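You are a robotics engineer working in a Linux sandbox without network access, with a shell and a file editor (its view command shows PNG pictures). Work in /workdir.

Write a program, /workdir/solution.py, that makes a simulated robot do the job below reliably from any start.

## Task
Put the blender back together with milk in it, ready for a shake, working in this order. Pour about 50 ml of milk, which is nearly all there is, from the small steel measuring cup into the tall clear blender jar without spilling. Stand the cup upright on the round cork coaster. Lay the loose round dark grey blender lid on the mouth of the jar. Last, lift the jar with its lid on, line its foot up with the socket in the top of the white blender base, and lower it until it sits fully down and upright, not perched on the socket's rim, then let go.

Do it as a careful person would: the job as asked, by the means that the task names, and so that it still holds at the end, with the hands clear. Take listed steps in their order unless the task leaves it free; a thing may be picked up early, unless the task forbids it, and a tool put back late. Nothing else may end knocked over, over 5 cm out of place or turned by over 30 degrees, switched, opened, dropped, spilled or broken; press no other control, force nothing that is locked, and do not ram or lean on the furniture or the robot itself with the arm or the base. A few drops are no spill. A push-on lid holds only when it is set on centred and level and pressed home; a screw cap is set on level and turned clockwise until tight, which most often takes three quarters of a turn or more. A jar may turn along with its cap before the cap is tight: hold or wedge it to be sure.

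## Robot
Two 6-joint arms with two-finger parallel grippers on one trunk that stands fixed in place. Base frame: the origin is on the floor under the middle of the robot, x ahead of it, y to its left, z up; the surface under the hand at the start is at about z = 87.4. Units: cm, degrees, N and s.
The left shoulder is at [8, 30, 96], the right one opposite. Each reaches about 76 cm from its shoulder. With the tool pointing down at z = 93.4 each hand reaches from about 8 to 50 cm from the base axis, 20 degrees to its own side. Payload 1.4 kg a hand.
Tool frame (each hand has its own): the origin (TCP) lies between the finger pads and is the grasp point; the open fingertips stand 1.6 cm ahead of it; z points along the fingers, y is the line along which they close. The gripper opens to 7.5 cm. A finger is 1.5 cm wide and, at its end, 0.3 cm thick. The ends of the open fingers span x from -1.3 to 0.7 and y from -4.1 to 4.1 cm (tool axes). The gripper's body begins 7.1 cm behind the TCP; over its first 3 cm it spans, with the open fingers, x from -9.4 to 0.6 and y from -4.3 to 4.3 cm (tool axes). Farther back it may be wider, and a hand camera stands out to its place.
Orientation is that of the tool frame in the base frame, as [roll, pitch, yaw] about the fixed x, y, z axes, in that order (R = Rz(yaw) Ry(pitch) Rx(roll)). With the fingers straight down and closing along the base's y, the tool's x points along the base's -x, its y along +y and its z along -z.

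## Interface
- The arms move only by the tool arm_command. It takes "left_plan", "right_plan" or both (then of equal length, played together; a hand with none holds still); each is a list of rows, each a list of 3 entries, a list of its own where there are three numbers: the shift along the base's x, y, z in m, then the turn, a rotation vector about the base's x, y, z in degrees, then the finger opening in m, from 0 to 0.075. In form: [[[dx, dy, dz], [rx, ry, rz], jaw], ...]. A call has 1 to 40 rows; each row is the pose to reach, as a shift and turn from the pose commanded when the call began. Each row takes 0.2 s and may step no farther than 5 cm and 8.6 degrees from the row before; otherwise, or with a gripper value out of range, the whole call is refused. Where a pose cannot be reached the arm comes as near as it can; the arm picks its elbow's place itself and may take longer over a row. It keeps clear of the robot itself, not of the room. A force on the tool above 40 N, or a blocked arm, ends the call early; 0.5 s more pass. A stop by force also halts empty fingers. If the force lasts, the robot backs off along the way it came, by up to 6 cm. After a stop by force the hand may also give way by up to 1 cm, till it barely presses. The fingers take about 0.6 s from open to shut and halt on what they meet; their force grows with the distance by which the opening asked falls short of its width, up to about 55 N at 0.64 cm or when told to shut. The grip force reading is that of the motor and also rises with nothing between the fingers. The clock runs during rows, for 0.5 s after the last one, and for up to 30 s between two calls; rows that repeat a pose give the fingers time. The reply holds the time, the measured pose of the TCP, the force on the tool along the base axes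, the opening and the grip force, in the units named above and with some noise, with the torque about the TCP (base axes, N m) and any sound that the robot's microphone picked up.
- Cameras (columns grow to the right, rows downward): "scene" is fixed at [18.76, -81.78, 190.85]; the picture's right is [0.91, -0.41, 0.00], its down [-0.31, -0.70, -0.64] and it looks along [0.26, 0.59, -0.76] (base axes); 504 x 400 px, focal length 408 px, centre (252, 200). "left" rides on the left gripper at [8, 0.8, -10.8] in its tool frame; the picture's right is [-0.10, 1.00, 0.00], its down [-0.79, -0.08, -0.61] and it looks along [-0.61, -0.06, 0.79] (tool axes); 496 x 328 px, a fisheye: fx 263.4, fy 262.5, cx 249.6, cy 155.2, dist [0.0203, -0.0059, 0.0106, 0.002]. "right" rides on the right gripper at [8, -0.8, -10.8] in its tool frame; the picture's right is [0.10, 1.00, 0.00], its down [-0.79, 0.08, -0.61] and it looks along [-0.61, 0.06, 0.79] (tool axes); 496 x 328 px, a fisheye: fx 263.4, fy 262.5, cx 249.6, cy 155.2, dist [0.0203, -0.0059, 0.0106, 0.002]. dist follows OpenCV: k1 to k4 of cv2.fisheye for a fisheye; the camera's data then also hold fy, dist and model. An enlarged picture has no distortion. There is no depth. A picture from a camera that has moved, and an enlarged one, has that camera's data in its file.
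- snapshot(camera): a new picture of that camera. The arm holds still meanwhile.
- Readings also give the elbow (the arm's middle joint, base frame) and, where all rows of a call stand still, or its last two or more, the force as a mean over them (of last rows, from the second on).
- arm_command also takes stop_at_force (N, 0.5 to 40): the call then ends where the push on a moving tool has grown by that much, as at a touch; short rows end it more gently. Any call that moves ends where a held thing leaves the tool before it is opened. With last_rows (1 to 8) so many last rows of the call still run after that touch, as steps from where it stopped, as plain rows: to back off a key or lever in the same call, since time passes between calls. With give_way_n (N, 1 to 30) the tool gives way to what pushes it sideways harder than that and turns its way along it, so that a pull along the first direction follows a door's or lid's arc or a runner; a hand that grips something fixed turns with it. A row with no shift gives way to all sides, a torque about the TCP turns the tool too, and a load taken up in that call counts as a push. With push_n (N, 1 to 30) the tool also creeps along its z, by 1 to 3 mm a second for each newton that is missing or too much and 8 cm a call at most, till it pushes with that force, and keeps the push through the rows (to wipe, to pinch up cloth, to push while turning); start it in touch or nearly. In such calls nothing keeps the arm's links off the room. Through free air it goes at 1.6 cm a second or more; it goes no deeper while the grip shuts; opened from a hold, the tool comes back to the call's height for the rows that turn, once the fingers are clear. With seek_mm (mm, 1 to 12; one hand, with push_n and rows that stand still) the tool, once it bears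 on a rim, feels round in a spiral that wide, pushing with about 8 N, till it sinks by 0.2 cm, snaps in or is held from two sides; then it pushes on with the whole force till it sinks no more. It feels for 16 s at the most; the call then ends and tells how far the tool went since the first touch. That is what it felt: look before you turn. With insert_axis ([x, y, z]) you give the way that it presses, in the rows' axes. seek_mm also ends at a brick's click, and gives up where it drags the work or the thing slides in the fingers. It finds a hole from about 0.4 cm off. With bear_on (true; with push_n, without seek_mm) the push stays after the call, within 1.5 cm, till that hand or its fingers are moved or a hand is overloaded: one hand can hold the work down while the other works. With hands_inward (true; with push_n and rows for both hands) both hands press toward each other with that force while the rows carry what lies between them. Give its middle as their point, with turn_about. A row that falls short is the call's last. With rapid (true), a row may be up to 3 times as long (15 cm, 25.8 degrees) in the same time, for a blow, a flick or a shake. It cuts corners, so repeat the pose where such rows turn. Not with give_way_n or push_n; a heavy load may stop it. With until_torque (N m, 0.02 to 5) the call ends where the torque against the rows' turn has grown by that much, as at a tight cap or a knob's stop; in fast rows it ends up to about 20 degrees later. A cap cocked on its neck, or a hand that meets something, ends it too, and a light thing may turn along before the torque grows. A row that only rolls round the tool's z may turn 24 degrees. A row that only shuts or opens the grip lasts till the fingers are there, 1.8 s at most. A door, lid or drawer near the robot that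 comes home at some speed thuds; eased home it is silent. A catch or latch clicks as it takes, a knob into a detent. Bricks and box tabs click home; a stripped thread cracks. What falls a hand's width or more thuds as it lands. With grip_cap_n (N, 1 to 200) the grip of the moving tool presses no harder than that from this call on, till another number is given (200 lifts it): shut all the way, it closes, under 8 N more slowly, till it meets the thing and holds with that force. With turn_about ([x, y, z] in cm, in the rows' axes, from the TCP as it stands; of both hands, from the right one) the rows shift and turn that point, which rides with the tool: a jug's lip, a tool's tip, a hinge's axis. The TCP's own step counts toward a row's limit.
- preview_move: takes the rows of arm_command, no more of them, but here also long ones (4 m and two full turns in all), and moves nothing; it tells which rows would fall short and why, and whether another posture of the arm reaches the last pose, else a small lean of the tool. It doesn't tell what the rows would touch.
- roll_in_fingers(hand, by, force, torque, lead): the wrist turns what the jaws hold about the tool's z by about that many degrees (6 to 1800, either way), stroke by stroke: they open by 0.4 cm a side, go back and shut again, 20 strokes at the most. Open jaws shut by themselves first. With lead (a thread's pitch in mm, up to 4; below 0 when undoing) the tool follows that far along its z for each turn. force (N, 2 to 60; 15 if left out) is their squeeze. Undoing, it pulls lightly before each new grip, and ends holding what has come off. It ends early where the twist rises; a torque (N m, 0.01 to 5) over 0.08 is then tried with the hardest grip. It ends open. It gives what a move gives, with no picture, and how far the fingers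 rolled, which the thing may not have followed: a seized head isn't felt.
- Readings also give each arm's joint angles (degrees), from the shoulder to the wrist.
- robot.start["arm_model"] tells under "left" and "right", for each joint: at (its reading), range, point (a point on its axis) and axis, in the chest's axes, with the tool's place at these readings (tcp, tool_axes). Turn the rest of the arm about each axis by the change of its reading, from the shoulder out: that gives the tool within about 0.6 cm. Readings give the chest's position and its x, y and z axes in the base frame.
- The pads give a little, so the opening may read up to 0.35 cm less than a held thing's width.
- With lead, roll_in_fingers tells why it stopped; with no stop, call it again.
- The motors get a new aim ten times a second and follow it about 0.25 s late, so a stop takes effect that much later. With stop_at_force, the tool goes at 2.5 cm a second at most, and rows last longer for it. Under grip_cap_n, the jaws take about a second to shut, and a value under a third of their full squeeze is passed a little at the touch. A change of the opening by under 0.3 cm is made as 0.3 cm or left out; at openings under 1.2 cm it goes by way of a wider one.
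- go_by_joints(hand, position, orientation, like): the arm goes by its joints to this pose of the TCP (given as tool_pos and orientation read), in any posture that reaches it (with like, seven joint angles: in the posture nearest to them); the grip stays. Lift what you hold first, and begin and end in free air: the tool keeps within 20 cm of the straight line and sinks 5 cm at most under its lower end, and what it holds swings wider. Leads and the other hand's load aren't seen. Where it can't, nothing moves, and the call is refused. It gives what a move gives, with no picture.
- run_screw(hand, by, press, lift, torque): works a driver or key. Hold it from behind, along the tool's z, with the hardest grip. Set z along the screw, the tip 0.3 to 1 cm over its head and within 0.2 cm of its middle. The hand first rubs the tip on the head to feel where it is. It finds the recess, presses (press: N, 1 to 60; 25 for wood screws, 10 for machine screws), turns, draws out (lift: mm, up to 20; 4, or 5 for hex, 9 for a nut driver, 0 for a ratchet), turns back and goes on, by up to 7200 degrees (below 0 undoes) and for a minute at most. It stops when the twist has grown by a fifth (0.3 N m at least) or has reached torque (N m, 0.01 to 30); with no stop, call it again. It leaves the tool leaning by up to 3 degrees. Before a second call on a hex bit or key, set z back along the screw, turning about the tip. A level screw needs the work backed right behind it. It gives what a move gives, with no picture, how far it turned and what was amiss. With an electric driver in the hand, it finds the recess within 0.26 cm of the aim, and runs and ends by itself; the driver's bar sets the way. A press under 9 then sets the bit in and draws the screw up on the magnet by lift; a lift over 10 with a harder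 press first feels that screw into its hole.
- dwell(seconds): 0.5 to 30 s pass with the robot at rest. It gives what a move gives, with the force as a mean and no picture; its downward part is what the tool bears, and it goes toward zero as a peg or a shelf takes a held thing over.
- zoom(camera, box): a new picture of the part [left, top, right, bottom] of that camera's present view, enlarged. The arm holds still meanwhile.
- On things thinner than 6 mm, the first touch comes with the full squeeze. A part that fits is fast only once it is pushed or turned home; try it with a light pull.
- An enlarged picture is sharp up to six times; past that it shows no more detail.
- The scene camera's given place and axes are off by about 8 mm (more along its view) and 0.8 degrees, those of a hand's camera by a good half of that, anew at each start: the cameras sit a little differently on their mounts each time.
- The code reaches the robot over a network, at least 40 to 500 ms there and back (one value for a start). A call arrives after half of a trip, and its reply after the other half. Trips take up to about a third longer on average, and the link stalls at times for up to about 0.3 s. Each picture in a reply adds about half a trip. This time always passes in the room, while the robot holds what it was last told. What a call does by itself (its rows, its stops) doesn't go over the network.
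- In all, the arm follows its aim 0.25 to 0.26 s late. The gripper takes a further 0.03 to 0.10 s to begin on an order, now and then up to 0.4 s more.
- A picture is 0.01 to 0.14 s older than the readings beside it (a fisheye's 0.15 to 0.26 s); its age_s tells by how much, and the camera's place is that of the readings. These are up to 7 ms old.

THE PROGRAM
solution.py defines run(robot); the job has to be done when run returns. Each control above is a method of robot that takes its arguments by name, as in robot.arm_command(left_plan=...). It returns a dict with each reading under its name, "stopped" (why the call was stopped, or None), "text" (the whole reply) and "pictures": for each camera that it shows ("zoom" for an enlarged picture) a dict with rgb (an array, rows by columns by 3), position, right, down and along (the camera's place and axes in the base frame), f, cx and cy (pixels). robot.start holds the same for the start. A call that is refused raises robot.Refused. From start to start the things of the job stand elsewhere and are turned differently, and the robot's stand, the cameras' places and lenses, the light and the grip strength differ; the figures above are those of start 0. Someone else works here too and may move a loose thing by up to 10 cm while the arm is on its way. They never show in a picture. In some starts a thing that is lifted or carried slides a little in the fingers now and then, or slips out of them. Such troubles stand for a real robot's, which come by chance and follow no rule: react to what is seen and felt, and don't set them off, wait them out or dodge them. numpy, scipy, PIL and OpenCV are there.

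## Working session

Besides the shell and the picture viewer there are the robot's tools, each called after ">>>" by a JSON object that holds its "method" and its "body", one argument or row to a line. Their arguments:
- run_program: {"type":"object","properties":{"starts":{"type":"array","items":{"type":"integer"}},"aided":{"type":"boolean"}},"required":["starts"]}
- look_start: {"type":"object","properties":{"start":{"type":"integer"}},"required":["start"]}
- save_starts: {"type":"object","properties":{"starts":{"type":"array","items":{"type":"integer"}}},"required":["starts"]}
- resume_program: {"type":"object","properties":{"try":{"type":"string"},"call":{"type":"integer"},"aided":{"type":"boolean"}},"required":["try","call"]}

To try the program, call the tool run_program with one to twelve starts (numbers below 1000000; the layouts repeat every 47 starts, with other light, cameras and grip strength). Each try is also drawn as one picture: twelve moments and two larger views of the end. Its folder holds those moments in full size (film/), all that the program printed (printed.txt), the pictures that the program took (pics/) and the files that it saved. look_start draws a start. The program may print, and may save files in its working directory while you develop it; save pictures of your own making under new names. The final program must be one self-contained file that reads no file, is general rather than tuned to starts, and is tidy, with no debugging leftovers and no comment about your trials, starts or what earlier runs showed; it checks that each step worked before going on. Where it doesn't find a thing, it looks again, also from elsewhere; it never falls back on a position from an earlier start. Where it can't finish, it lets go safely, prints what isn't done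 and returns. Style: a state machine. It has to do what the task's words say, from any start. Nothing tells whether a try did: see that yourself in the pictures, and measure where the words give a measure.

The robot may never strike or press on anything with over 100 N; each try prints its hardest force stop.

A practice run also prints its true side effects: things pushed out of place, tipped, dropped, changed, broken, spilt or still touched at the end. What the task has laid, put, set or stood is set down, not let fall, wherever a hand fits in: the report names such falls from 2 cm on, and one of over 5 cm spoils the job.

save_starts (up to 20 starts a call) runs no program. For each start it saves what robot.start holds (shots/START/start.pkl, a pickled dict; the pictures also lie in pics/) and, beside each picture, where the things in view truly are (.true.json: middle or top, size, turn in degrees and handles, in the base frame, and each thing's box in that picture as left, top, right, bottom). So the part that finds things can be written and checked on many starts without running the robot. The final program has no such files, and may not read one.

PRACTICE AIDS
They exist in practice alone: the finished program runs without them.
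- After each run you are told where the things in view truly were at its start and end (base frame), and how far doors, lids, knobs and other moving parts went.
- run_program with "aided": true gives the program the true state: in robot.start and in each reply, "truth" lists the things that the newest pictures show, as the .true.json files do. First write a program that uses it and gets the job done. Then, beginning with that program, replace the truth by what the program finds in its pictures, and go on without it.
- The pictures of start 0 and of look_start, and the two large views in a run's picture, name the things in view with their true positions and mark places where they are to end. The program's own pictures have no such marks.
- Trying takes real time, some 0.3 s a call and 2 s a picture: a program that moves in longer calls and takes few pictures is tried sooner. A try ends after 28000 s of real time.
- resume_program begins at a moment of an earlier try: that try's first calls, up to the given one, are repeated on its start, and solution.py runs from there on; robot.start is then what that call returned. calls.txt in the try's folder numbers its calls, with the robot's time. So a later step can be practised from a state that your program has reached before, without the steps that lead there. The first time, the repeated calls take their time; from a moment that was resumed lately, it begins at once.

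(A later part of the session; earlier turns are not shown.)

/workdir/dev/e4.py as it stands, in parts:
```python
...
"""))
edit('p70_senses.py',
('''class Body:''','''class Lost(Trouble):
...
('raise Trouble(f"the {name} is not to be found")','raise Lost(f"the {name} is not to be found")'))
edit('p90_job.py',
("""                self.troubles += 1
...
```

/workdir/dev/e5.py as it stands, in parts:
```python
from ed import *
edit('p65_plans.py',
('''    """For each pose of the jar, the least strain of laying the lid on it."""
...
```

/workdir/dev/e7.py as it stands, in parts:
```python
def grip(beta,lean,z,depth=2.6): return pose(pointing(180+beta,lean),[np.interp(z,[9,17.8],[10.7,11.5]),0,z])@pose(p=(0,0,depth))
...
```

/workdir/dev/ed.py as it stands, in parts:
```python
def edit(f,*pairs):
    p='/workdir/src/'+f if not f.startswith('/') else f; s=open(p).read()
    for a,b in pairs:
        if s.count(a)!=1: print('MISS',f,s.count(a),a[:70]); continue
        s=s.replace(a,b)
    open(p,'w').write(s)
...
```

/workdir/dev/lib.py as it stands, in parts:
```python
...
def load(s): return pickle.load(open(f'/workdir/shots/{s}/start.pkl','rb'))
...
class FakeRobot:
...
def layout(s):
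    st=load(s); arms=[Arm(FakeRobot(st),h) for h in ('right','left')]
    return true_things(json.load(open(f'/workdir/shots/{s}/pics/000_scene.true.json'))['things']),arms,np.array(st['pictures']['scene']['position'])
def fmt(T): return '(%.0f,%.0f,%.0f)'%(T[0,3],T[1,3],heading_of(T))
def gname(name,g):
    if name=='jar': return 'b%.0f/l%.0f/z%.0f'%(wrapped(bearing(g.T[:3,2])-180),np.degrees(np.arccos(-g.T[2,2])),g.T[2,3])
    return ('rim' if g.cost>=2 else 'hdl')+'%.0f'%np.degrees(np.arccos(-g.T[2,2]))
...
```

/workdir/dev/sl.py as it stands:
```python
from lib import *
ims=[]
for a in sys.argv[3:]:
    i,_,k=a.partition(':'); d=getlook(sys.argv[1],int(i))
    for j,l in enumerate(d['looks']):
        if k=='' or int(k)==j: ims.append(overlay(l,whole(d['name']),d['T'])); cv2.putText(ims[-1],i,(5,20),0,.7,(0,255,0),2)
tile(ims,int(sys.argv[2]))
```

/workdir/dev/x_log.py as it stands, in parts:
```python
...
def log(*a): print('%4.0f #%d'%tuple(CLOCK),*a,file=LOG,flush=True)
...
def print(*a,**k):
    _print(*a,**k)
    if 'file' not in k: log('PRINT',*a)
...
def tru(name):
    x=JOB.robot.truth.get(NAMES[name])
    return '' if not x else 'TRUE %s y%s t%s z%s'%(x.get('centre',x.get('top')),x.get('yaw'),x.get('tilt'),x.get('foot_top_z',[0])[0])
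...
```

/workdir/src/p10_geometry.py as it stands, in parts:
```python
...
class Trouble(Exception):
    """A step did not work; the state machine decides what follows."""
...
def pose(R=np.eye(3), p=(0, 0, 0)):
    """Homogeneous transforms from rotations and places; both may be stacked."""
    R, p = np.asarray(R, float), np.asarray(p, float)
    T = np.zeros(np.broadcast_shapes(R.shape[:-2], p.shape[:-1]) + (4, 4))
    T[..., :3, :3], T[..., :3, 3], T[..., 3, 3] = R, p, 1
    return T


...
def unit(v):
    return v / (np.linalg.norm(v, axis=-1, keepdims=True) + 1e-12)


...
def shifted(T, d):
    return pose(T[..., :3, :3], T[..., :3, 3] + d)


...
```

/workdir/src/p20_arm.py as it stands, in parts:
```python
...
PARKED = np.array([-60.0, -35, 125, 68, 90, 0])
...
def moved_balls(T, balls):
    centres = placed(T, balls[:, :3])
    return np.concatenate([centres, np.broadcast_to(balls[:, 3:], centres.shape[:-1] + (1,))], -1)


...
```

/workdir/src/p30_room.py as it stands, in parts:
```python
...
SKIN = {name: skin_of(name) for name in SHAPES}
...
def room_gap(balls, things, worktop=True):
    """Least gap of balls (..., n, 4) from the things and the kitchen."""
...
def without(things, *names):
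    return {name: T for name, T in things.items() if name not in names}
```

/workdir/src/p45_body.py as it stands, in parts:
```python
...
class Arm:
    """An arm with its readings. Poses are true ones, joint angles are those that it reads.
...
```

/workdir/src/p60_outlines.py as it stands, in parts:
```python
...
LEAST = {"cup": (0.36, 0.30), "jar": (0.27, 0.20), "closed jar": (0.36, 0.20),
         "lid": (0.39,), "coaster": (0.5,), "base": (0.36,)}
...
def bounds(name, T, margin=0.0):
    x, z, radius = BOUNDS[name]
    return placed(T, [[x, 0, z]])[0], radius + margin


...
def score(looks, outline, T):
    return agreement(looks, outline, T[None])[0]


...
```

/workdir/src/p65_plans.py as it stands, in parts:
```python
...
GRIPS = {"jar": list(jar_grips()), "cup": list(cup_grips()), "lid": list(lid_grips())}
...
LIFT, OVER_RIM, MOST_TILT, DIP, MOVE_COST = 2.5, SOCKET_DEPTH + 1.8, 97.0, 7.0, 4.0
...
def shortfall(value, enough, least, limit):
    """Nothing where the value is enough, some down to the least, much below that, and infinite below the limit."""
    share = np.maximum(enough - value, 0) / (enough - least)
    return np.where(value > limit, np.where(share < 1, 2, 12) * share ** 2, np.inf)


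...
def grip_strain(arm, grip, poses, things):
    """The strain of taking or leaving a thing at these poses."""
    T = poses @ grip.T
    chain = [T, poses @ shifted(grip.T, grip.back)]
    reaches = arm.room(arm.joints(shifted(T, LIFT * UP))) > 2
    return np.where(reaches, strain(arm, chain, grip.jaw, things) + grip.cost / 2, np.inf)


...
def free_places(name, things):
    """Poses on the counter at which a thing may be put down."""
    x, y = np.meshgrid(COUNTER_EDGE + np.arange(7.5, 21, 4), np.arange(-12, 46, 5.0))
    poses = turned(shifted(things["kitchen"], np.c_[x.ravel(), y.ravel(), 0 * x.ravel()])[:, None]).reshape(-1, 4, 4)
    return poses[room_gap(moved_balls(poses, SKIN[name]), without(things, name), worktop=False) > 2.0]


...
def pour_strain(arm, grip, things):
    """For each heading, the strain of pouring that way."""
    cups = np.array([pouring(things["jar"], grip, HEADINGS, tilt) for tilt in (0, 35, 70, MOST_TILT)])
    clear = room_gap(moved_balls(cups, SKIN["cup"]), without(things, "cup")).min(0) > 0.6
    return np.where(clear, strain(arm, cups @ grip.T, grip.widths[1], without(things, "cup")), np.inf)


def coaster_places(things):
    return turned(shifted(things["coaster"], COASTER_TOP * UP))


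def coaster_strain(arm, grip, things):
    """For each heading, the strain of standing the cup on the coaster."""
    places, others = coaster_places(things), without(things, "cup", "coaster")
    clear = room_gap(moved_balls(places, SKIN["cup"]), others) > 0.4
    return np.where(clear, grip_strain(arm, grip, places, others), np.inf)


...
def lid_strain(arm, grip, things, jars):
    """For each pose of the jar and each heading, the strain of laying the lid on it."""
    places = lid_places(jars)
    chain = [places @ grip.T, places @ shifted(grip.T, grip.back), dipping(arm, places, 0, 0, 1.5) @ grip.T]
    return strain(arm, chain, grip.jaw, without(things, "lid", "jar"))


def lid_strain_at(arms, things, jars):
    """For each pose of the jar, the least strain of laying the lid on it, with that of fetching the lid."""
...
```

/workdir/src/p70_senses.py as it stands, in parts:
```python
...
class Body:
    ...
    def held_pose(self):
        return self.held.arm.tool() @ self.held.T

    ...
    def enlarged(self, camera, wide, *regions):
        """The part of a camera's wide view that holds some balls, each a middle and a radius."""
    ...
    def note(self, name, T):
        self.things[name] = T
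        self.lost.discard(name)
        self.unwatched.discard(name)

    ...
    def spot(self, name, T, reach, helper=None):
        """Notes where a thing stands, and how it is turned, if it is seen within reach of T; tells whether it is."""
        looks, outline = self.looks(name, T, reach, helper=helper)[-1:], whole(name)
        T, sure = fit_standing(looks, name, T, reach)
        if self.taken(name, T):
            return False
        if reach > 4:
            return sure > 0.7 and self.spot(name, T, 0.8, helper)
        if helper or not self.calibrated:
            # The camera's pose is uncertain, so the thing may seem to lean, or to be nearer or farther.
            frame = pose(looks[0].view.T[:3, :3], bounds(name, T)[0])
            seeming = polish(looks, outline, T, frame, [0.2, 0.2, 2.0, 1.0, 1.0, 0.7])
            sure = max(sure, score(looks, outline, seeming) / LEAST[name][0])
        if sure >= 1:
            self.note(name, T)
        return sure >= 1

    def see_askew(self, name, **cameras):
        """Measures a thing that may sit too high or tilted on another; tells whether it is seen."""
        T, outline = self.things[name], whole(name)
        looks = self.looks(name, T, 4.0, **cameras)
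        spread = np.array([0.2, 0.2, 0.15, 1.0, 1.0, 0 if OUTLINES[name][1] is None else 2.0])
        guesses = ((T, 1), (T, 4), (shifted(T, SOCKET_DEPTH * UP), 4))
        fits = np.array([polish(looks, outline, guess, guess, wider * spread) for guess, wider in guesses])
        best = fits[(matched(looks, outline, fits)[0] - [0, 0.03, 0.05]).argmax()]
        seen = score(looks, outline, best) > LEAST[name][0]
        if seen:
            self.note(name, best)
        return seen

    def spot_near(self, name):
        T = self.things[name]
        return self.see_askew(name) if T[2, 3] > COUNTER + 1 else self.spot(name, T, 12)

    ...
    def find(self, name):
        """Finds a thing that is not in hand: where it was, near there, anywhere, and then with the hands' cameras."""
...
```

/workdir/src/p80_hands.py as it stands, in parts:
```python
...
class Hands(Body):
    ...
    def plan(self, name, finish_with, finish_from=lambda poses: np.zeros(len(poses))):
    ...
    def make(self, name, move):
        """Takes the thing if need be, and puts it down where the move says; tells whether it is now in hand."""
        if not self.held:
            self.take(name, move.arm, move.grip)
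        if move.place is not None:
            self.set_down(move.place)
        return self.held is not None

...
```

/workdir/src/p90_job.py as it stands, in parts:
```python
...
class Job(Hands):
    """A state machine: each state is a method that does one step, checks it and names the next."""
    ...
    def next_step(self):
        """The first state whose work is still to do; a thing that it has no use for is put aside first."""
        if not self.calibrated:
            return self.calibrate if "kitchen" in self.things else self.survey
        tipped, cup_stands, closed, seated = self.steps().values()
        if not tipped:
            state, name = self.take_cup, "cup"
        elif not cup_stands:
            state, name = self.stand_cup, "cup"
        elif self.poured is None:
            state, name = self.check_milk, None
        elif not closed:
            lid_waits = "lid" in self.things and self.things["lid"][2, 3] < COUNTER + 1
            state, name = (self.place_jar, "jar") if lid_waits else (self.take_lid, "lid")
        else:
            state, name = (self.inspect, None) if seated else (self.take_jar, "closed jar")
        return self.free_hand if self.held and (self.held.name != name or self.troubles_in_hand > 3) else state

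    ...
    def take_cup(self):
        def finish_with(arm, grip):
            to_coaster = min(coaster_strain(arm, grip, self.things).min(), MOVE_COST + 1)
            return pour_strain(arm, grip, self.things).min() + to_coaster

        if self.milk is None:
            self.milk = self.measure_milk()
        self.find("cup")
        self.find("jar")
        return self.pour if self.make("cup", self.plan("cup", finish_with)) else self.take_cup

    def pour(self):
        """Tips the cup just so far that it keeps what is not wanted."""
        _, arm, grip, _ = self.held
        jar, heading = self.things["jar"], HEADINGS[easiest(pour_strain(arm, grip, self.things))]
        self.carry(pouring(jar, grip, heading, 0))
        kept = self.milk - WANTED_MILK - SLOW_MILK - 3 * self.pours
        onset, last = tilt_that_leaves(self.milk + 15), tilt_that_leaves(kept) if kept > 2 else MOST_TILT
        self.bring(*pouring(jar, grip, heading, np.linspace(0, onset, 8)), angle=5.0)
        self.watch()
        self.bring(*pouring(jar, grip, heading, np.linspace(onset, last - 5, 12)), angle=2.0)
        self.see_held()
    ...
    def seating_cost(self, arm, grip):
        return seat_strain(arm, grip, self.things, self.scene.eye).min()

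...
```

```bash
cd /workdir/runs; echo 486; head -32 056_start486/log.txt | cut -c1-170; echo 493; awk '/== take_cup/{p=1} p{print; n++} n>26{exit}' 056_start493/log.txt | cut -c1-200
```

```text
486
   0 #0 == survey real 0 cpu 0 pics 0
  13 #11 fit base (75.41,-15.06,91.40 h0.0 t0.0) d [-0.11 -0.02] sure 1.90 [0.69] TRUE [76.5, -16.5, 104.9] y-80.0 tNone z0 L0
  13 #11 == calibrate real 16 cpu 2 pics 5
  13 #15 fit jar (50.53,-1.52,91.40 h167.9 t0.0) d [-0.   -0.07] sure 1.57 [0.42] [0.42] TRUE [48.9, -2.3, 102.4] y-13.0 t0 z91.4 L1
  13 #19 fit cup (53.99,-22.90,91.40 h135.9 t0.0) d [0.08 0.02] sure 1.91 [0.69] [0.72] TRUE [51.9, -21.4, 94.0] y136.0 t0 z91.4 L2
  13 #23 fit lid (49.12,-38.64,91.40 h0.0 t0.0) d [ 0.01 -0.01] sure 2.08 [0.81] TRUE [50.0, -40.0, 93.5] y-180.0 t0 z91.4 L3
  13 #27 fit coaster (42.75,24.93,91.40 h0.0 t0.0) d [0.06 0.03] sure 1.88 [0.94] TRUE [43.8, 23.2, 91.6] y141.0 t0 z91.4 L4
 122 #61 missing? jar [-0.03  0.57] TRUE [57.4, -1.2, 102.4] y-14.0 t0 z91.4 L5
 122 #62 missing? jar [-0.04  0.57] TRUE [57.4, -1.2, 102.4] y-14.0 t0 z91.4 L6
 122 #62 PRINT calibrate: the jar has moved
 122 #62 == recover real 262 cpu 51 pics 44
 122 #63 missing? jar [-0.03  0.57] TRUE [57.4, -1.2, 102.4] y-14.0 t0 z91.4 L7
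 122 #64 missing? jar [-0.03  0.57] TRUE [57.4, -1.2, 102.4] y-14.0 t0 z91.4 L8
 122 #65 refine jar False (50.53,-1.52,91.40 h167.9 t0.0) d [0. 0. 0.] [-0.06] TRUE [57.4, -1.2, 102.4] y-14.0 t0 z91.4 L9
 122 #66 fit jar (59.05,-0.45,91.40 h167.0 t0.0) d [8.52 1.07] sure 1.46 [0.5] [0.29] TRUE [57.4, -1.2, 102.4] y-14.0 t0 z91.4 L10
 122 #67 fit jar (59.08,-0.42,91.40 h167.0 t0.0) d [0.03 0.03] sure 1.66 [0.51] [0.33] TRUE [57.4, -1.2, 102.4] y-14.0 t0 z91.4 L11
 122 #67 == calibrate real 282 cpu 54 pics 49
 122 #68 refine jar True (59.05,-0.45,91.40 h166.8 t0.0) d [-0.03 -0.03  0.  ] [0.5] TRUE [57.4, -1.2, 102.4] y-14.0 t0 z91.4 L12
 122 #69 refine cup False (53.99,-22.90,91.40 h135.9 t0.0) d [0. 0. 0.] [0.03] TRUE [51.9, -21.4, 94.0] y136.0 t0 z91.4 L13
 135 #72 refine cup True (53.94,-22.98,91.40 h135.6 t0.0) d [-0.05 -0.07  0.  ] [0.7] TRUE [51.9, -21.4, 94.0] y136.0 t0 z91.4 L14
 135 #73 refine lid True (49.13,-38.66,91.40 h0.0 t0.0) d [ 0.01 -0.02  0.  ] [0.8] TRUE [50.0, -40.0, 93.5] y-180.0 t0 z91.4 L15
 135 #74 refine coaster True (42.75,24.93,91.40 h0.0 t0.0) d [0. 0. 0.] [0.94] TRUE [43.8, 23.2, 91.6] y141.0 t0 z91.4 L16
 175 #95 refine base True (76.91,-15.46,91.40 h0.0 t0.0) d [-0.01  0.17  0.  ] [0.7] TRUE [76.5, -16.5, 104.9] y-80.0 tNone z0 L17
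 175 #96 refine jar True (60.33,-1.11,91.40 h166.7 t0.0) d [-0.07  0.08  0.  ] [0.52] TRUE [57.4, -1.2, 102.4] y-14.0 t0 z91.4 L18
 175 #97 refine cup True (55.45,-23.43,91.40 h136.3 t0.0) d [-0.01  0.15  0.  ] [0.69] TRUE [51.9, -21.4, 94.0] y136.0 t0 z91.4 L19
 175 #98 refine lid True (50.74,-39.19,91.40 h0.0 t0.0) d [-0.01  0.05  0.  ] [0.8] TRUE [50.0, -40.0, 93.5] y-180.0 t0 z91.4 L20
 175 #99 refine coaster True (43.92,23.84,91.40 h0.0 t0.0) d [-0.01  0.04  0.  ] [0.93] TRUE [43.8, 23.2, 91.6] y141.0 t0 z91.4 L21
 175 #99 cal left 8 [ 0.   0.1 -1.  -1.9  2.5  0.1 -1.2 -0.1 -0.2 -0.   0.1  0.1  0.2  0.3 -0. ]
 175 #99 cal right 8 [ 0.3 -0.1 -0.3 -0.3  0.   2.2  0.3  0.2 -0.2 -0.1  0.   0.2 -0.2  0.1  0. ]
 180 #100 == take_cup real 420 cpu 62 pics 73
 180 #101 refine cup True (55.47,-23.48,91.40 h136.2 t0.0) d [ 0.02 -0.05  0.  ] [0.69] TRUE [51.9, -21.4, 94.0] y136.0 t0 z91.4 L22
 185 #107 milk 66.7 [67.5, 66.7] L23
493
 152 #94 == take_cup real 305 cpu 54 pics 60
 152 #95 refine cup True (49.95,-17.70,91.40 h130.3 t0.0) d [-0.01 -0.01  0.  ] [0.7] TRUE [46.8, -14.3, 94.0] y131.0 t0 z91.4 L10
 157 #101 milk 66.4 [-1.0, 65.8] L11
 157 #102 refine cup True (49.95,-17.67,91.40 h130.9 t0.0) d [0.01 0.02 0.  ] [0.61] TRUE [46.8, -14.3, 94.0] y131.0 t0 z91.4 L12
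 157 #103 refine jar True (47.16,4.43,91.40 h11.4 t0.0) d [0.06 0.06 0.  ] [0.44] TRUE [49.3, 5.0, 102.4] y-168.0 t0 z91.4 L13
 157 #103 plan cup 0.6 left hdl52 None
 190 #125 closed 1.76 F 55.2
 193 #129 held cup (49.83,-17.80,93.49 h130.2 t1.5) d [-0.02 -0.09  0.2 ] [ 0.1 -1.5 -0.2] [0.66 0.25] w 1.76 F 54.6 TRUE [46.8, -14.3, 95.7] y130.0 t1 z93.0 L14
 200 #135 == pour real 370 cpu 62 pics 76
 200 #138 held cup (49.76,-17.82,94.21 h130.6 t0.3) d [-0.04  0.05  0.  ] [0.4 0.3 0.4] [0.67 0.21] w 1.76 F 54.7 TRUE [46.8, -14.3, 96.5] y131.0 t2 z93.6 L15
 207 #139 STOPPED arm_command stopped in row 8 (left hand): the held thing left the tool; the commanded pose is now the measured one
 207 #139 SOUND heard: thud
 207 #139 PRINT pour: stopped in row 8 (left hand): the held thing left the tool; the commanded pose is now the measured one
 207 #139 == recover real 397 cpu 66 pics 79
 213 #144 missing? cup [0.05 0.6 ] TRUE [17.0, 37.2, 2.6] y153.0 t0 z0.0 L16
 213 #145 missing? cup [0.04 0.6 ] TRUE [17.0, 37.2, 2.6] y153.0 t0 z0.0 L17
 213 #146 refine cup False (47.92,-16.05,91.40 h136.0 t0.0) d [0. 0. 0.] [0.02] TRUE [17.0, 37.2, 2.6] y153.0 t0 z0.0 L18
 213 #147 fit cup (38.69,-5.71,91.40 h19.9 t0.0) d [-9.23 10.34] sure 0.53 [0.19] [0.31] TRUE [17.0, 37.2, 2.6] y153.0 t0 z0.0 L19
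 224 #150 refine cup False (47.92,-16.05,91.40 h136.0 t0.0) d [0. 0. 0.] [-0.] TRUE [17.0, 37.2, 2.6] y153.0 t0 z0.0 L20
 224 #151 fit cup (38.71,-5.71,91.40 h19.6 t0.0) d [-9.22 10.34] sure 0.54 [0.2] [0.32] TRUE [17.0, 37.2, 2.6] y153.0 t0 z0.0 L21
 224 #155 fit cup (47.60,19.32,91.40 h124.6 t0.0) d [-0.01 -0.16] sure 0.68 [0.24] [0.27] TRUE [17.0, 37.2, 2.6] y153.0 t0 z0.0 L22
 224 #156 fit cup (45.66,-44.24,91.40 h-109.8 t0.0) d [-0.35  0.51] sure 0.53 [0.24] [0.16] TRUE [17.0, 37.2, 2.6] y153.0 t0 z0.0 L23
 224 #157 fit cup (42.03,13.95,91.40 h113.4 t0.0) d [0.09 0.14] sure 0.56 [0.22] [0.17] TRUE [17.0, 37.2, 2.6] y153.0 t0 z0.0 L24
 238 #162 fit cup (57.98,-21.74,91.40 h122.6 t0.0) d [10.06 -5.69] sure 1.31 [0.47] [0.43] TRUE [17.0, 37.2, 2.6] y153.0 t0 z0.0 L25
 238 #165 fit cup (57.72,-21.49,91.40 h124.7 t0.0) d [-0.26  0.25] sure 0.81 [0.29] [0.31] TRUE [17.0, 37.2, 2.6] y153.0 t0 z0.0 L26
 249 #172 fit cup (43.12,-25.61,91.40 h63.8 t0.0) d [-4.81 -9.56] sure 0.92 [0.33] [0.37] TRUE [17.0, 37.2, 2.6] y153.0 t0 z0.0 L27
 249 #175 fit cup (42.92,-25.65,91.40 h70.7 t0.0) d [-0.2  -0.05] sure 0.75 [0.27] [0.37] TRUE [17.0, 37.2, 2.6] y153.0 t0 z0.0 L28
```

```bash
cd /workdir/runs; awk '/== seat_jar/{p=1} p{print}' 056_start490/log.txt | grep -v "refine c[uo]" | cut -c1-190 | head -64; grep -h "real" 056*/log.txt | grep "inspect\|give_up" | cut -c1-70
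```

```text
 582 #329 == seat_jar real 1277 cpu 143 pics 172
 582 #332 held closed jar (43.73,-12.78,93.91 h103.8 t0.3) d [-0.24 -0.06 -0.01] [-0.2  0.5 -0.7] [0.53 0.12] w 1.52 F 53.4 TRUE [43.2, -10.2, 104.9] y-73.0 t1 z93.8 L52
 593 #338 held closed jar (50.97,-15.80,99.51 h111.6 t1.4) d [0.18 0.49 0.21] [ 1.2 -0.9  0.2] [0.46 0.08] w 1.52 F 52.7 TRUE [49.9, -13.7, 110.2] y-65.0 t1 z99.1 L53
 603 #344 held closed jar (61.63,-20.38,107.41 h125.5 t1.2) d [ 0.28  0.76 -0.99] [0.2 0.8 3.1] [0.7  0.07] w 1.52 F 52.8 TRUE [59.9, -19.1, 118.9] y-54.0 t1 z107.7 L54
 613 #350 held closed jar (73.36,-24.88,109.44 h138.5 t2.2) d [ 0.14  0.   -0.19] [0.6 0.4 1. ] [0.58 0.07] w 1.52 F 52.8 TRUE [71.5, -24.2, 121.0] y-42.0 t2 z109.6 L55
 613 #353 held closed jar (73.35,-24.90,109.42 h138.7 t2.3) d [-0.01 -0.02 -0.02] [0.  0.2 0.1] [0.57 0.07] w 1.52 F 52.8 TRUE [71.5, -24.2, 121.1] y-42.0 t2 z109.6 L56
 632 #357 helper True [ 0.12 -0.08 -0.62] eye [ 36.  -0. 114.] base (76.44,-25.90,91.40 h0.0 t0.0) [0.49 0.2 ] L57
 632 #360 held closed jar (73.40,-25.16,109.58 h138.3 t1.7) d [ 0.05 -0.27  0.15] [-0.4 -0.4 -0.3] [0.54 0.17] w 1.52 F 53.1 TRUE [71.6, -24.2, 121.1] y-42.0 t2 z109.7 L58
 640 #364 held closed jar (77.41,-25.81,110.00 h135.4 t8.0) d [-0.15  0.02 -0.04] [ 0.6 -0.3  0.5] [0.62 0.2 ] w 1.52 F 53.0 TRUE [74.0, -24.7, 120.8] y-46.0 t7 z108.5 L59
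 655 #374 held closed jar (76.20,-25.98,104.43 h134.6 t0.8) d [-0.45 -0.1  -0.11] [-0.7  1.5 -0.5] [0.57 0.3 ] w 1.52 F 53.4 TRUE [74.5, -24.6, 115.9] y-46.0 t0 z104.8 L60
 670 #380 == inspect real 1412 cpu 180 pics 199
 683 #387 see_askew closed jar True (77.24,-25.43,103.93 h134.2 t0.2) d [ 1.21  0.43 -0.97] [0.61] TRUE [74.5, -24.6, 115.9] y-46.0 t0 z104.9 L63
 683 #387 PRINT inspect: not everything is in its place
 683 #387 == recover real 1425 cpu 182 pics 204
 688 #389 == take_jar real 1428 cpu 183 pics 205
 688 #390 refine closed jar True (77.26,-25.42,103.93 h133.7 t0.2) d [0.02 0.01 0.  ] [0.62] TRUE [74.5, -24.6, 115.9] y-46.0 t0 z104.9 L64
 688 #391 refine base False (76.44,-25.90,91.40 h0.0 t0.0) d [0. 0. 0.] [0.21] TRUE [76.5, -26.5, 104.9] y-80.0 tNone z0 L65
 688 #391 plan closed jar 0.1 right b86/l90/z11 None
 710 #404 closed 1.37 F 52.7
 714 #409 held closed jar (77.38,-25.22,104.78 h134.2 t1.4) d [-0.15  0.08 -0.33] [0.2 0.6 0.6] [0.59 0.04] w 1.37 F 53.1 TRUE [74.8, -24.6, 116.9] y-46.0 t2 z105.5 L66
 722 #411 == seat_jar real 1466 cpu 189 pics 214
 722 #414 held closed jar (77.42,-25.26,106.10 h134.0 t0.1) d [-0.06 -0.02 -0.02] [ 0.2 -0.1 -0. ] [0.63 0.04] w 1.37 F 52.9 TRUE [74.7, -24.5, 118.1] y-46.0 t0 z107.0 L67
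 731 #419 held closed jar (73.82,-24.81,110.51 h137.8 t2.2) d [0.55 0.96 0.19] [ 1.2 -1.5  2.5] [0.53 0.06] w 1.37 F 52.7 TRUE [70.9, -24.5, 122.3] y-40.0 t2 z111.0 L68
 731 #422 held closed jar (73.80,-24.82,110.48 h137.9 t2.2) d [-0.02 -0.01 -0.02] [0.  0.1 0.1] [0.55 0.06] w 1.37 F 52.7 TRUE [70.9, -24.5, 122.4] y-40.0 t2 z111.0 L69
 749 #426 helper True [-0.06  0.02 -0.03] eye [ 36.  14. 115.] base (76.44,-25.90,91.40 h0.0 t0.0) [0.61 0.66] L70
 749 #429 held closed jar (73.13,-25.34,110.99 h139.4 t2.2) d [-0.67 -0.52  0.51] [-0.1 -0.1  1.6] [0.52 0.28] w 1.37 F 52.8 TRUE [70.9, -24.6, 122.4] y-40.0 t2 z111.0 L71
 759 #434 held closed jar (77.57,-26.07,109.93 h135.2 t7.8) d [ 0.32 -0.5   0.24] [-0.6 -1.  -0. ] [0.59 0.36] w 1.37 F 52.3 TRUE [74.1, -24.7, 120.9] y-44.0 t7 z108.6 L72
 772 #443 held closed jar (76.50,-25.84,104.42 h134.6 t0.3) d [-0.26  0.4  -0.23] [0.2 1.2 0. ] [0.57 0.37] w 1.37 F 53.2 TRUE [74.5, -24.6, 115.9] y-45.0 t0 z104.9 L73
 787 #449 == inspect real 1563 cpu 215 pics 235
 800 #456 see_askew closed jar True (77.44,-25.19,103.89 h135.5 t0.5) d [ 1.06  0.5  -1.01] [0.6] TRUE [74.5, -24.6, 115.9] y-45.0 t0 z104.9 L76
 800 #456 PRINT inspect: not everything is in its place
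 800 #456 == recover real 1578 cpu 218 pics 240
 805 #458 == take_jar real 1581 cpu 218 pics 241
 805 #459 refine closed jar True (77.45,-25.16,103.89 h135.5 t0.5) d [0.01 0.04 0.  ] [0.63] TRUE [74.5, -24.6, 115.9] y-45.0 t0 z104.9 L77
 805 #460 refine base False (76.44,-25.90,91.40 h0.0 t0.0) d [0. 0. 0.] [0.19] TRUE [76.5, -26.5, 104.9] y-80.0 tNone z0 L78
 805 #460 plan closed jar 0.1 right b86/l90/z11 None
 831 #476 closed 1.41 F 52.8
 835 #481 held closed jar (77.26,-25.12,104.90 h134.8 t1.2) d [-0.14  0.1  -0.4 ] [ 0.1  0.8 -0.4] [0.63 0.03] w 1.41 F 53.3 TRUE [74.7, -24.6, 117.0] y-45.0 t1 z105.7 L79
 845 #485 == seat_jar real 1622 cpu 225 pics 250
 845 #488 held closed jar (77.51,-25.08,106.42 h136.3 t0.9) d [-0.03  0.22 -0.13] [0.3 0.1 0.8] [0.72 0.04] w 1.41 F 52.8 TRUE [74.6, -24.5, 118.4] y-44.0 t0 z107.2 L80
 853 #493 held closed jar (74.38,-25.05,109.66 h138.2 t1.8) d [0.95 0.77 0.22] [ 1.  -1.8  2.4] [0.56 0.06] w 1.41 F 52.8 TRUE [71.5, -24.8, 121.6] y-39.0 t2 z110.3 L81
 853 #496 held closed jar (74.49,-24.87,109.65 h139.4 t2.2) d [ 0.12  0.18 -0.02] [ 0.4 -0.3  1.2] [0.58 0.07] w 1.41 F 52.8 TRUE [71.4, -24.8, 121.6] y-39.0 t2 z110.3 L82
 872 #500 helper True [-0.11 -0.12 -0.09] eye [ 45.   6. 112.] base (76.44,-25.90,91.40 h0.0 t0.0) [0.48 0.23] L83
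 872 #503 held closed jar (74.03,-25.13,109.81 h141.0 t1.8) d [-0.46 -0.26  0.16] [-0.3  0.3  1.6] [0.59 0.08] w 1.41 F 52.9 TRUE [71.4, -24.7, 121.6] y-39.0 t2 z110.3 L84
 882 #509 held closed jar (77.06,-25.98,110.51 h134.9 t8.4) d [-0.38 -0.23  0.67] [ 0.  -1.1 -0.1] [0.65 0.19] w 1.41 F 52.8 TRUE [73.6, -24.7, 121.3] y-45.0 t7 z108.9 L85
 889 #513 held closed jar (77.28,-25.91,109.48 h135.4 t6.5) d [ 0.11  0.02 -0.11] [-0.1  0.1  0.8] [0.59 0.23] w 1.41 F 52.9 TRUE [74.1, -24.7, 120.4] y-45.0 t5 z108.4 L86
 889 #513 PRINT seat_jar: the closed jar has slid in the fingers
 889 #513 == recover real 1697 cpu 249 pics 271
 896 #515 == take_jar real 1701 cpu 249 pics 272
 896 #516 refine base True (76.40,-25.87,91.40 h0.0 t0.0) d [-0.04  0.03  0.  ] [0.74] TRUE [76.4, -26.5, 104.9] y-80.0 tNone z0 L87
 896 #516 plan closed jar 0.3 right b79/l88/z11 None
 898 #517 == seat_jar real 1704 cpu 249 pics 273
 898 #520 held closed jar (77.03,-26.01,109.94 h135.1 t7.0) d [-0.25 -0.11  0.46] [ 0.5 -0.4 -0.3] [0.59 0.12] w 1.41 F 52.8 TRUE [74.1, -24.7, 120.5] y-45.0 t5 z108.4 L88
 911 #524 held closed jar (77.09,-26.12,110.02 h135.0 t7.2) d [ 0.06 -0.1   0.07] [-0.4 -0.3 -0. ] [0.57 0.13] w 1.41 F 53.0 TRUE [74.1, -24.7, 120.5] y-45.0 t5 z108.4 L89
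 920 #529 held closed jar (73.33,-26.34,109.30 h135.5 t1.1) d [-0.24 -0.08 -0.3 ] [0.7 0.4 0.7] [0.54 0.11] w 1.41 F 53.5 TRUE [72.1, -24.8, 120.2] y-45.0 t3 z108.7 L90
 920 #532 held closed jar (73.33,-26.17,109.34 h136.0 t1.2) d [-0.    0.18  0.04] [0.2 0.  0.6] [0.56 0.09] w 1.41 F 53.5 TRUE [72.0, -24.8, 120.3] y-45.0 t3 z108.8 L91
 938 #536 helper True [0.03 0.08 0.06] eye [ 43.  13. 115.] base (76.40,-25.87,91.40 h0.0 t0.0) [0.31 0.44] L92
 938 #539 held closed jar (73.61,-25.92,108.91 h135.7 t1.8) d [ 0.27  0.24 -0.43] [-0.8  0.6 -0.3] [0.62 0.24] w 1.41 F 53.3 TRUE [72.0, -24.7, 120.4] y-45.0 t2 z109.0 L93
 950 #545 held closed jar (77.44,-26.09,110.00 h133.7 t7.7) d [-0.   -0.27  0.34] [-0.1 -0.7 -1. ] [0.64 0.23] w 1.41 F 52.9 TRUE [74.2, -24.8, 120.9] y-46.0 t7 z108.6 L94
 962 #554 held closed jar (76.25,-25.89,104.48 h134.6 t0.6) d [-0.27  0.04 -0.38] [-0.1  1.3 -0.5] [0.59 0.31] w 1.41 F 52.6 TRUE [74.3, -24.6, 115.9] y-45.0 t1 z104.8 L95
 977 #560 == inspect real 1812 cpu 278 pics 297
 990 #567 see_askew closed jar True (77.32,-25.26,103.88 h135.4 t0.5) d [ 1.22  0.55 -1.02] [0.6] TRUE [74.4, -24.6, 115.9] y-45.0 t0 z104.9 L98
 990 #567 PRINT inspect: not everything is in its place
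 990 #567 == recover real 1827 cpu 281 pics 302
 624 #462 == inspect real 1417 cpu 210 pics 238
 735 #485 == inspect real 1601 cpu 213 pics 246
 495 #381 == inspect real 1176 cpu 179 pics 203
 810 #593 == inspect real 1785 cpu 314 pics 319
 297 #200 == give_up real 793 cpu 123 pics 149
 532 #359 == inspect real 1248 cpu 186 pics 201
 562 #360 == inspect real 1136 cpu 174 pics 196
 884 #512 == inspect real 1632 cpu 220 pics 266
 670 #380 == inspect real 1412 cpu 180 pics 199
 787 #449 == inspect real 1563 cpu 215 pics 235
 977 #560 == inspect real 1812 cpu 278 pics 297
1090 #628 == inspect real 1949 cpu 312 pics 333
 548 #332 == inspect real 1055 cpu 166 pics 180
 755 #412 == inspect real 1500 cpu 197 pics 219
1315 #1014 == give_up real 3622 cpu 450 pics 759
```

```bash
cd /workdir/dev; cat > mv.py <<'E'
import re,glob
for f in sorted(glob.glob('../runs/0[3-9]*/log.txt')):
    last={}; done=set()
    for l in open(f):
        m=re.search(r'#\d+ (\S+) (closed jar|\w+) .*TRUE \[([-\d.]+), ([-\d.]+), ([-\d.]+)\] y([-\d.]+)',l)
        if not m: continue
        n=m[2].split()[-1]; p=[float(m[i]) for i in(3,4,5,6)]
        if m[1]=='missing?' and n in last and last[n][0]!='held' and n not in done:
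            q=last[n][1]; d=(p[0]-q[0],p[1]-q[1])
            if abs(d[0])+abs(d[1])>0.5: print(f.split('/')[2],l[:10],n,q[:2],'d %.1f %.1f turn %.0f'%(*d,p[3]-q[3])); done.add(n)
        last[n]=(m[1],p)
E
python mv.py; OMP_NUM_THREADS=1 python sl.py 056_start490 2 63 65
```

```text
031_start24  118 #70 m jar [54.6, -15.0] d -1.8 0.2 turn -21
039_start14   96 #50 m jar [46.6, -16.4] d 0.7 5.8 turn -1
039_start6   88 #50 m jar [47.5, -0.5] d 3.7 -7.7 turn 4
043_start18   62 #37 m coaster [48.6, 11.1] d 5.3 7.0 turn 1
049_start35  135 #67 m jar [54.6, 0.0] d -0.7 0.6 turn -19
051_start36  286 #168  cup [48.5, -29.2] d -1.0 -0.1 turn 0
054_start470  185 #90 m jar [48.7, -6.2] d 5.0 -8.0 turn -2
054_start473   92 #56 m jar [46.8, -2.9] d 1.3 -7.4 turn 3
056_start486  122 #61 m jar [48.9, -2.3] d 8.5 1.1 turn -1
```

View /workdir/dev/a.png

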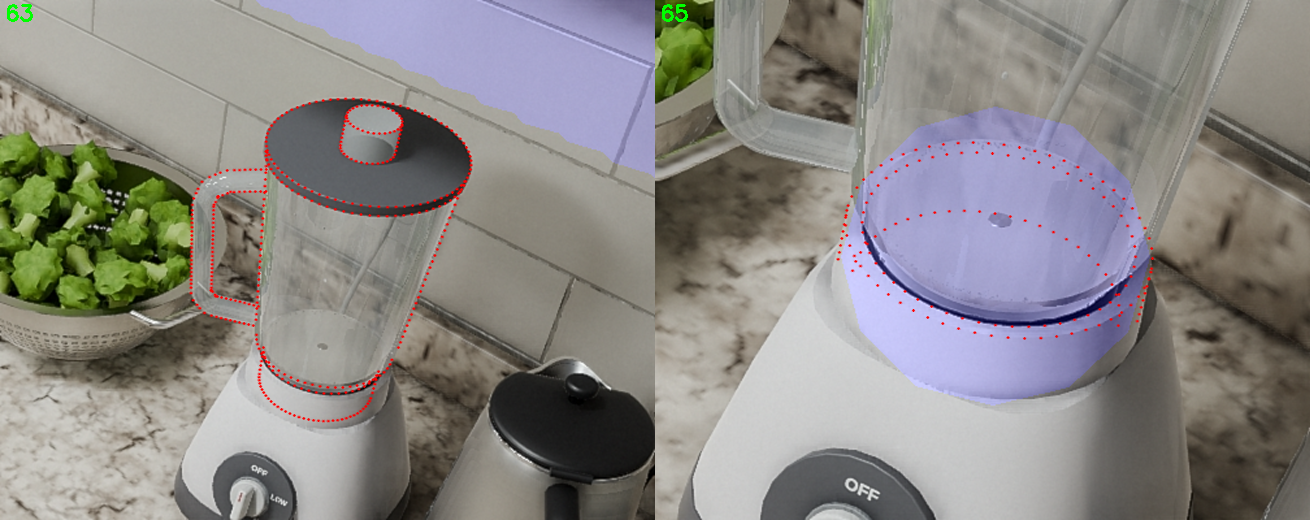

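```bash
cd /workdir/dev; cat > e6.py <<'E'
from ed import *
edit('p70_senses.py',
("        if helper or not self.calibrated:\n","        if not self.calibrated:\n"),
("""        seen = score(looks, outline, best) > LEAST[name][0]
        if seen:
            self.note(name, best)
""","""        seen = score(looks, outline, best) > LEAST[name][0]
        if len(looks) == 1:
            # One camera hardly tells how far away the thing is.
            sight = unit(bounds(name, best)[0] - self.scene.eye)
            best = shifted(best, np.clip((T - best)[:3, 3] @ sight, -2, 2) * sight)
        if seen:
            self.note(name, best)
"""))
edit('p65_plans.py',
('''def coaster_places(things):''','''def pour_strain_at(arms, things, jars):
    """For each pose of the jar, the least strain of pouring into it with the cup held by its handle."""
    spots, index = np.unique(jars[:, :3, 3].round(2), axis=0, return_inverse=True)
    grips = [grip for grip in GRIPS["cup"] if grip.cost == 0][-4:]
    costs = [min(pour_strain(arm, grip, {**things, "jar": pose(p=spot)}).min() for arm in arms for grip in grips)
             for spot in spots]
    return np.array(costs)[index.ravel()]


def coaster_places(things):'''))
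edit('p90_job.py',
("""        self.find("jar")
        return self.pour if self.make("cup", self.plan("cup", finish_with)) else self.take_cup
""","""        self.find("jar")
        if pour_strain_at(self.arms, self.things, self.things["jar"][None])[0] > 2 * MOVE_COST:
            return self.free_hand if self.held else self.fetch_jar
        return self.pour if self.make("cup", self.plan("cup", finish_with)) else self.take_cup

    def fetch_jar(self):
        \"\"\"Brings a jar that stands too far off to where the milk can be poured into it.\"\"\"
        def finish_from(jars):
            return shortfall(-pour_strain_at(self.arms, self.things, jars), 0, -MOVE_COST, -MOVE_COST)

        self.make("jar", self.plan("jar", lambda arm, grip: min(self.seating_cost(arm, grip), 3.0), finish_from))
        return self.next_step()
"""))
E
python e6.py; cat > p3.py <<'E'
from lib import *
import warnings; warnings.simplefilter('ignore')
def sim(s,rng):
    th,arms,eye=layout(s); J=Job(FakeRobot(load(s))); J.things=th
    for k in range(100):
        n=rng.choice(['jar','jar','cup','coaster','lid']); a=rng.uniform(0,2*np.pi); T=shifted(th[n],rng.uniform(7,10)*np.array([np.cos(a),np.sin(a),0]))
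        if T[0,3]>36.5+{'jar':5,'cup':4,'coaster':5,'lid':6}[n] and room_gap(moved_balls(T,SKIN[n]),without(th,n),worktop=False)>0.7: break
    out='%d %s%s->%s'%(s,n,fmt(th[n]),fmt(T)); th[n]=T; worst=[0]
    for a in J.arms: a.q=PARKED
    def fin(arm,g): return pour_strain(arm,g,J.things).min()+min(coaster_strain(arm,g,J.things).min(),MOVE_COST+1)
    def chain(n,*f,once=False):
        nonlocal out
        for k in range(5):
            m=J.plan(n,*f); out+=' [%.1f %s %s]'%(m.cost,m.arm.hand[0],gname(n,m.grip)); worst.append(m.cost)
            if m.place is None: return m
            th[n]=m.place; out+=fmt(m.place)
            if once: return m
        raise Trouble('LOOP')
    try:
        for k in range(3):
            p=pour_strain_at(J.arms,th,th['jar'][None])[0]
            if p>2*MOVE_COST:
                out+=' FETCH%.0f'%p; t=time.time()
                chain('jar',lambda arm,g:min(J.seating_cost(arm,g),3.0),lambda jars: shortfall(-pour_strain_at(J.arms,th,jars),0,-4,-4),once=True); out+='%.0fs'%(time.time()-t)
        m=chain('cup',fin); c=coaster_strain(m.arm,m.grip,th); out+=' co%.1f'%c.min()
        if c.min()>5:
            P=free_places('cup',th); th['cup']=P[grip_strain(m.arm,m.grip,P,without(th,'cup')).argmin()]
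            m=chain('cup',lambda arm,g: coaster_strain(arm,g,th).min()); c=coaster_strain(m.arm,m.grip,th)
        th['cup']=coaster_places(th)[c.argmin()]; out+=' |jar'
        chain('jar',J.seating_cost,lambda jars: lid_strain_at(J.arms,th,jars)); out+=' |lid'
        chain('lid',lambda arm,g: lid_strain(arm,g,th,th['jar']).min())
    except Trouble as e: out+=' !!'+str(e); worst.append(99)
    return '%5.1f '%max(worst)+out
rng=np.random.default_rng(int(sys.argv[1]))
while True: print(sim(int(rng.integers(47)),rng),flush=True)
E
export OMP_NUM_THREADS=1; (timeout 300 python p3.py 1 > /tmp/a.txt 2>&1 &  timeout 300 python p3.py 2 > /tmp/b.txt 2>&1; wait); cat /tmp/a.txt /tmp/b.txt | wc -l; cat /tmp/a.txt /tmp/b.txt | awk '$1>12 || /FETCH/' | sort -n | cut -c1-250
```

```text
120
  4.6 11 jar(49,0,159)->(58,-1,159) FETCHinf [4.6 r b86/l90/z13](44,2,150)2s [0.5 r hdl52] co0.5 |jar [4.6 r b86/l90/z11](44,-8,135) [0.2 r b87/l97/z13] |lid [0.1 r hdl52]
  4.6 11 jar(49,0,159)->(58,-2,159) FETCHinf [4.6 r b86/l90/z13](44,-4,150)2s [0.0 r hdl52] co0.0 |jar [1.6 r b87/l97/z13] |lid [1.3 r hdl52]
  5.0 6 jar(50,-1,162)->(57,2,162) FETCHinf [5.0 r b86/l90/z13](44,2,150)2s [0.5 r hdl58] co0.2 |jar [4.9 r b86/l90/z11](44,-8,135) [0.5 r b87/l97/z13] |lid [0.1 r hdl52]
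  6.1 12 jar(48,-11,178)->(57,-10,178) FETCH13 [4.7 l b-86/l90/z13](48,-8,-105)2s [6.1 r rim45](44,-24,-150) [0.0 r hdl52] co0.0 |jar [4.4 l b-86/l90/z13](44,-8,-105) [0.1 r b-86/l90/z11] |lid [0.1 r hdl52]
  6.6 8 coaster(49,25,0)->(43,29,0) FETCH21 [6.6 r b-99/l89/z13](48,2,-90)3s [6.2 r rim25](44,-18,-105) [0.0 r hdl52] co0.0 |jar [5.3 l b-86/l90/z13](44,-8,180) [0.9 r b76/l91/z11] |lid [0.1 r hdl52]
  6.8 26 coaster(42,25,0)->(47,30,0) FETCH21 [6.8 r b-99/l89/z13](48,2,-90)3s [6.1 r rim25](44,-24,120) [0.0 l hdl52] co0.0 |jar [5.3 l b-86/l90/z13](44,-8,180) [0.9 r b76/l91/z11] |lid [0.1 r hdl52]
  7.1 0 jar(48,-9,63)->(55,-5,63) FETCH17 [7.1 r b100/l103/z15](48,2,105)3s [0.0 r hdl52] co0.0 |jar [4.9 r b87/l97/z14](44,-8,120) [0.1 r b86/l90/z11] |lid [0.1 r hdl52]
  7.1 27 lid(50,-40,0)->(46,-47,0) FETCH21 [7.1 r b-99/l89/z13](48,2,-90)3s [6.0 r rim25](48,-24,135) [0.0 l hdl52] co0.0 |jar [5.7 l b-86/l90/z13](44,-8,180) [1.3 r b76/l91/z11] |lid [0.1 r hdl52]
  7.3 45 jar(46,-0,-8)->(54,-4,-8) FETCH15 [7.3 r b-99/l89/z13](48,2,-90)2s [0.5 r hdl58] co0.2 |jar [5.3 l b-86/l90/z13](44,-8,180) [0.9 r b76/l91/z11] |lid [0.1 r hdl52]
 12.5 4 jar(51,1,-92)->(51,-7,-92) [12.5 r rim45](44,-24,-75) [6.0 r rim45](44,-24,-165) [0.0 r hdl52] co0.0 |jar [4.8 r b-86/l90/z13](44,-8,-105) [0.4 r b-87/l97/z14] |lid [0.1 r hdl52]
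 13.1 26 jar(52,0,0)->(52,7,0) [6.1 r rim25](44,-24,105) [0.0 l hdl52] co0.0 |jar [13.1 r b-107/l103/z15](44,-14,-75) [1.8 r b-77/l98/z14] |lid [0.1 r hdl52]
 14.0 42 jar(47,-10,0)->(47,-1,0) [0.0 r hdl52] co0.0 |jar [14.0 r b-107/l103/z15](43,-14,-75) [1.2 r b-86/l90/z13] |lid [0.1 r hdl52]
 99.0 26 jar(52,0,0)->(60,-1,0) FETCHinf !!no grip on the jar leads to its goal
 99.0 41 jar(47,-5,0)->(55,-10,0) [6.2 r rim45](43,-28,-120) [0.1 r hdl52] co0.0 |jar !!no grip on the jar leads to its goal
```

```bash
cd /workdir/dev; cat > e7.py <<'E'
from ed import *
edit('p65_plans.py',
("""    grips = [grip for grip in GRIPS["cup"] if grip.cost == 0][-4:]
""","""    grips = [grip for grip in GRIPS["cup"] if grip.cost < 1]
"""))
E
python e7.py; cat > x_t.py <<'E'
def shot(self):
    self.enlarged("scene", self.scene, (np.array([47,-15,96]), 12)); log('shot',fmt(self.held_pose()) if self.held else '',[a.width for a in self.arms],self.robot.force,tru('cup'))
def rec(self):
    for i in range(2): shot(self); self.robot.dwell(seconds=0.5)
Job.recover=rec
_rows=Arm.by_rows
def rows(self,aims,**o):
    if len(aims)<8: return _rows(self,aims,**o)
    _rows(self,aims[:4]); shot(JOB)
    for a in aims[4:14]: _rows(self,[a]); shot(JOB)
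    raise Trouble('end')
Arm.by_rows=rows
E
sh mk.sh 056_start493/state135.pkl x_t.py
```

```text
(no output)
```

>>> {"method": "resume_program", "body": {
  "try": "056_start493",
  "call": 135,
  "aided": true
}}

```text
start 493: the program ran to its end; ended at 210 s after 9 calls; force stops 0; side effects: spilled 13 ml or g; measuring cup was dropped, not set down; something was spilt; picture: runs/057_start493/film.png
truly, at the start (base frame, cm): measuring cup middle [46.8, -14.3, 94.0], turned 131.0 degrees; blender jar middle [49.3, 5.0, 102.4], turned -168.0 degrees; cork coaster middle [51.3, 23.9, 91.6], turned 42.0 degrees; blender jar lid middle [50.0, -40.0, 93.5], turned -180.0 degrees; blender base jar seat top [76.5, -16.5, 104.9], turned -80.0 degrees; knotted salt sachet middle [47.5, 48.5, 95.5], turned 180.0 degrees; blender base dial middle [66.7, -18.2, 98.4], turned to 0.0 degrees (shut 0.0, open 140.0); kettle switch middle [69.4, -31.0, 95.2], turned to 0.0 degrees (shut 0.0, open 14.0); pot cupboard right door middle [39.9, 37.1, 48.7], turned to 0.0 degrees (shut 0.0, open 100.0); broccoli floret middle [68.3, 15.1, 101.3], turned -31.0 degrees; broccoli floret middle [68.2, 18.7, 105.2], turned -104.0 degrees; breakfast top drawer middle [57.8, -1.7, 70.4], slid to 0.0 (shut 0.0, open 40.0); crumpled freezer bag middle [57.0, 64.0, 93.1], turned 180.0 degrees; broccoli floret middle [71.4, 13.5, 96.0], turned -87.0 degrees; broccoli floret middle [70.0, 10.7, 98.8], turned 165.0 degrees
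truly, at the end (base frame, cm): measuring cup middle [43.2, -11.5, 94.0], turned 142.0 degrees; blender jar middle [49.3, 5.0, 102.4], turned -168.0 degrees; cork coaster middle [51.3, 23.9, 91.6], turned 42.0 degrees; blender jar lid middle [50.0, -40.0, 93.5], turned -180.0 degrees; blender base jar seat top [76.5, -16.5, 104.9], turned -80.0 degrees; blender base dial middle [66.7, -18.2, 98.4], turned to 0.0 degrees (shut 0.0, open 140.0); aluminium dutch pot middle [-7.3, -66.5, 97.7], turned -155.0 degrees; aluminium dutch pot lid middle [-7.3, -66.5, 104.8], turned -155.0 degrees; broccoli floret middle [71.1, 7.1, 102.2], turned 12.0 degrees; kettle switch middle [69.4, -31.0, 95.2], turned to 0.0 degrees (shut 0.0, open 14.0); blender base middle [76.5, -16.5, 99.6], turned -80.0 degrees; broccoli floret middle [74.1, 4.4, 103.7], turned 105.0 degrees; broccoli floret middle [73.0, 7.2, 98.1], turned -123.0 degrees; broccoli floret middle [71.2, 11.6, 103.2], turned -129.0 degrees; broccoli floret middle [68.3, 15.1, 101.3], turned -31.0 degrees; breakfast top drawer middle [57.8, -1.7, 70.4], slid to 0.0 (shut 0.0, open 40.0)
truly, parts that move: blender base dial turns from 0 (shut) to 140 (open) degrees: 0 at the start, 0 to 0 on the way, 0 at the end; kettle switch turns from 0 (shut) to 14 (open) degrees: 0 at the start, 0 to 0 on the way, 0 at the end; pot cupboard right door turns from 0 (shut) to 100 (open) degrees: 0 at the start, 0 to 0 on the way, 0 at the end; breakfast top drawer slides from 0 (shut) to 400 (open) mm: 0 at the start, 0 to 0 on the way, 0 at the end; toaster cancel button slides from 0 (shut) to 2 (open) mm: -0 at the start, -0 to -0 on the way, -0 at the end; kettle lid turns from 0 (shut) to 82 (open) degrees: -0 at the start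, -0 to -0 on the way, -0 at the end
pour: stopped in row 4 (left hand): the held thing left the tool; the commanded pose is now the measured one
Not done: pour the milk; stand the cup on the coaster; lay the lid on the jar; seat the jar in the base
```

```bash
cd /workdir/runs; cut -c1-200 057_start493/log.txt; ls 057_start493/pics | grep png | tail -15 | tr '\n' ' '
```

```text
 201 #136 == pour real 148 cpu 1 pics 0
 201 #139 held cup (49.77,-17.83,94.24 h130.1 t0.2) d [-0.01  0.04  0.04] [ 0.2 -0.2 -0. ] [0.64 0.18] w 1.76 F 54.8 TRUE [46.8, -14.3, 96.4] y131.0 t2 z93.6 L0
 208 #140 STOPPED arm_command stopped in row 4 (left hand): the held thing left the tool; the commanded pose is now the measured one
 208 #140 PRINT pour: stopped in row 4 (left hand): the held thing left the tool; the commanded pose is now the measured one
 208 #141 shot (48.94,-17.06,100.43 h132.9 t0.8) [0.0, 7.5] {'left': 41.9, 'right': 0.1} TRUE [42.8, -11.1, 94.0] y141.0 t5 z90.6
 209 #143 shot (48.94,-17.06,100.43 h132.9 t0.8) [0.0, 7.5] {'left': 41.6, 'right': 0.1} TRUE [43.2, -11.5, 94.0] y142.0 t0 z91.4
 210 #144 PRINT Not done: pour the milk; stand the cup on the coaster; lay the lid on the jar; seat the jar in the base
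161_zoom.png 163_zoom.png 164_left.png 166_zoom.png 168_zoom.png 
```

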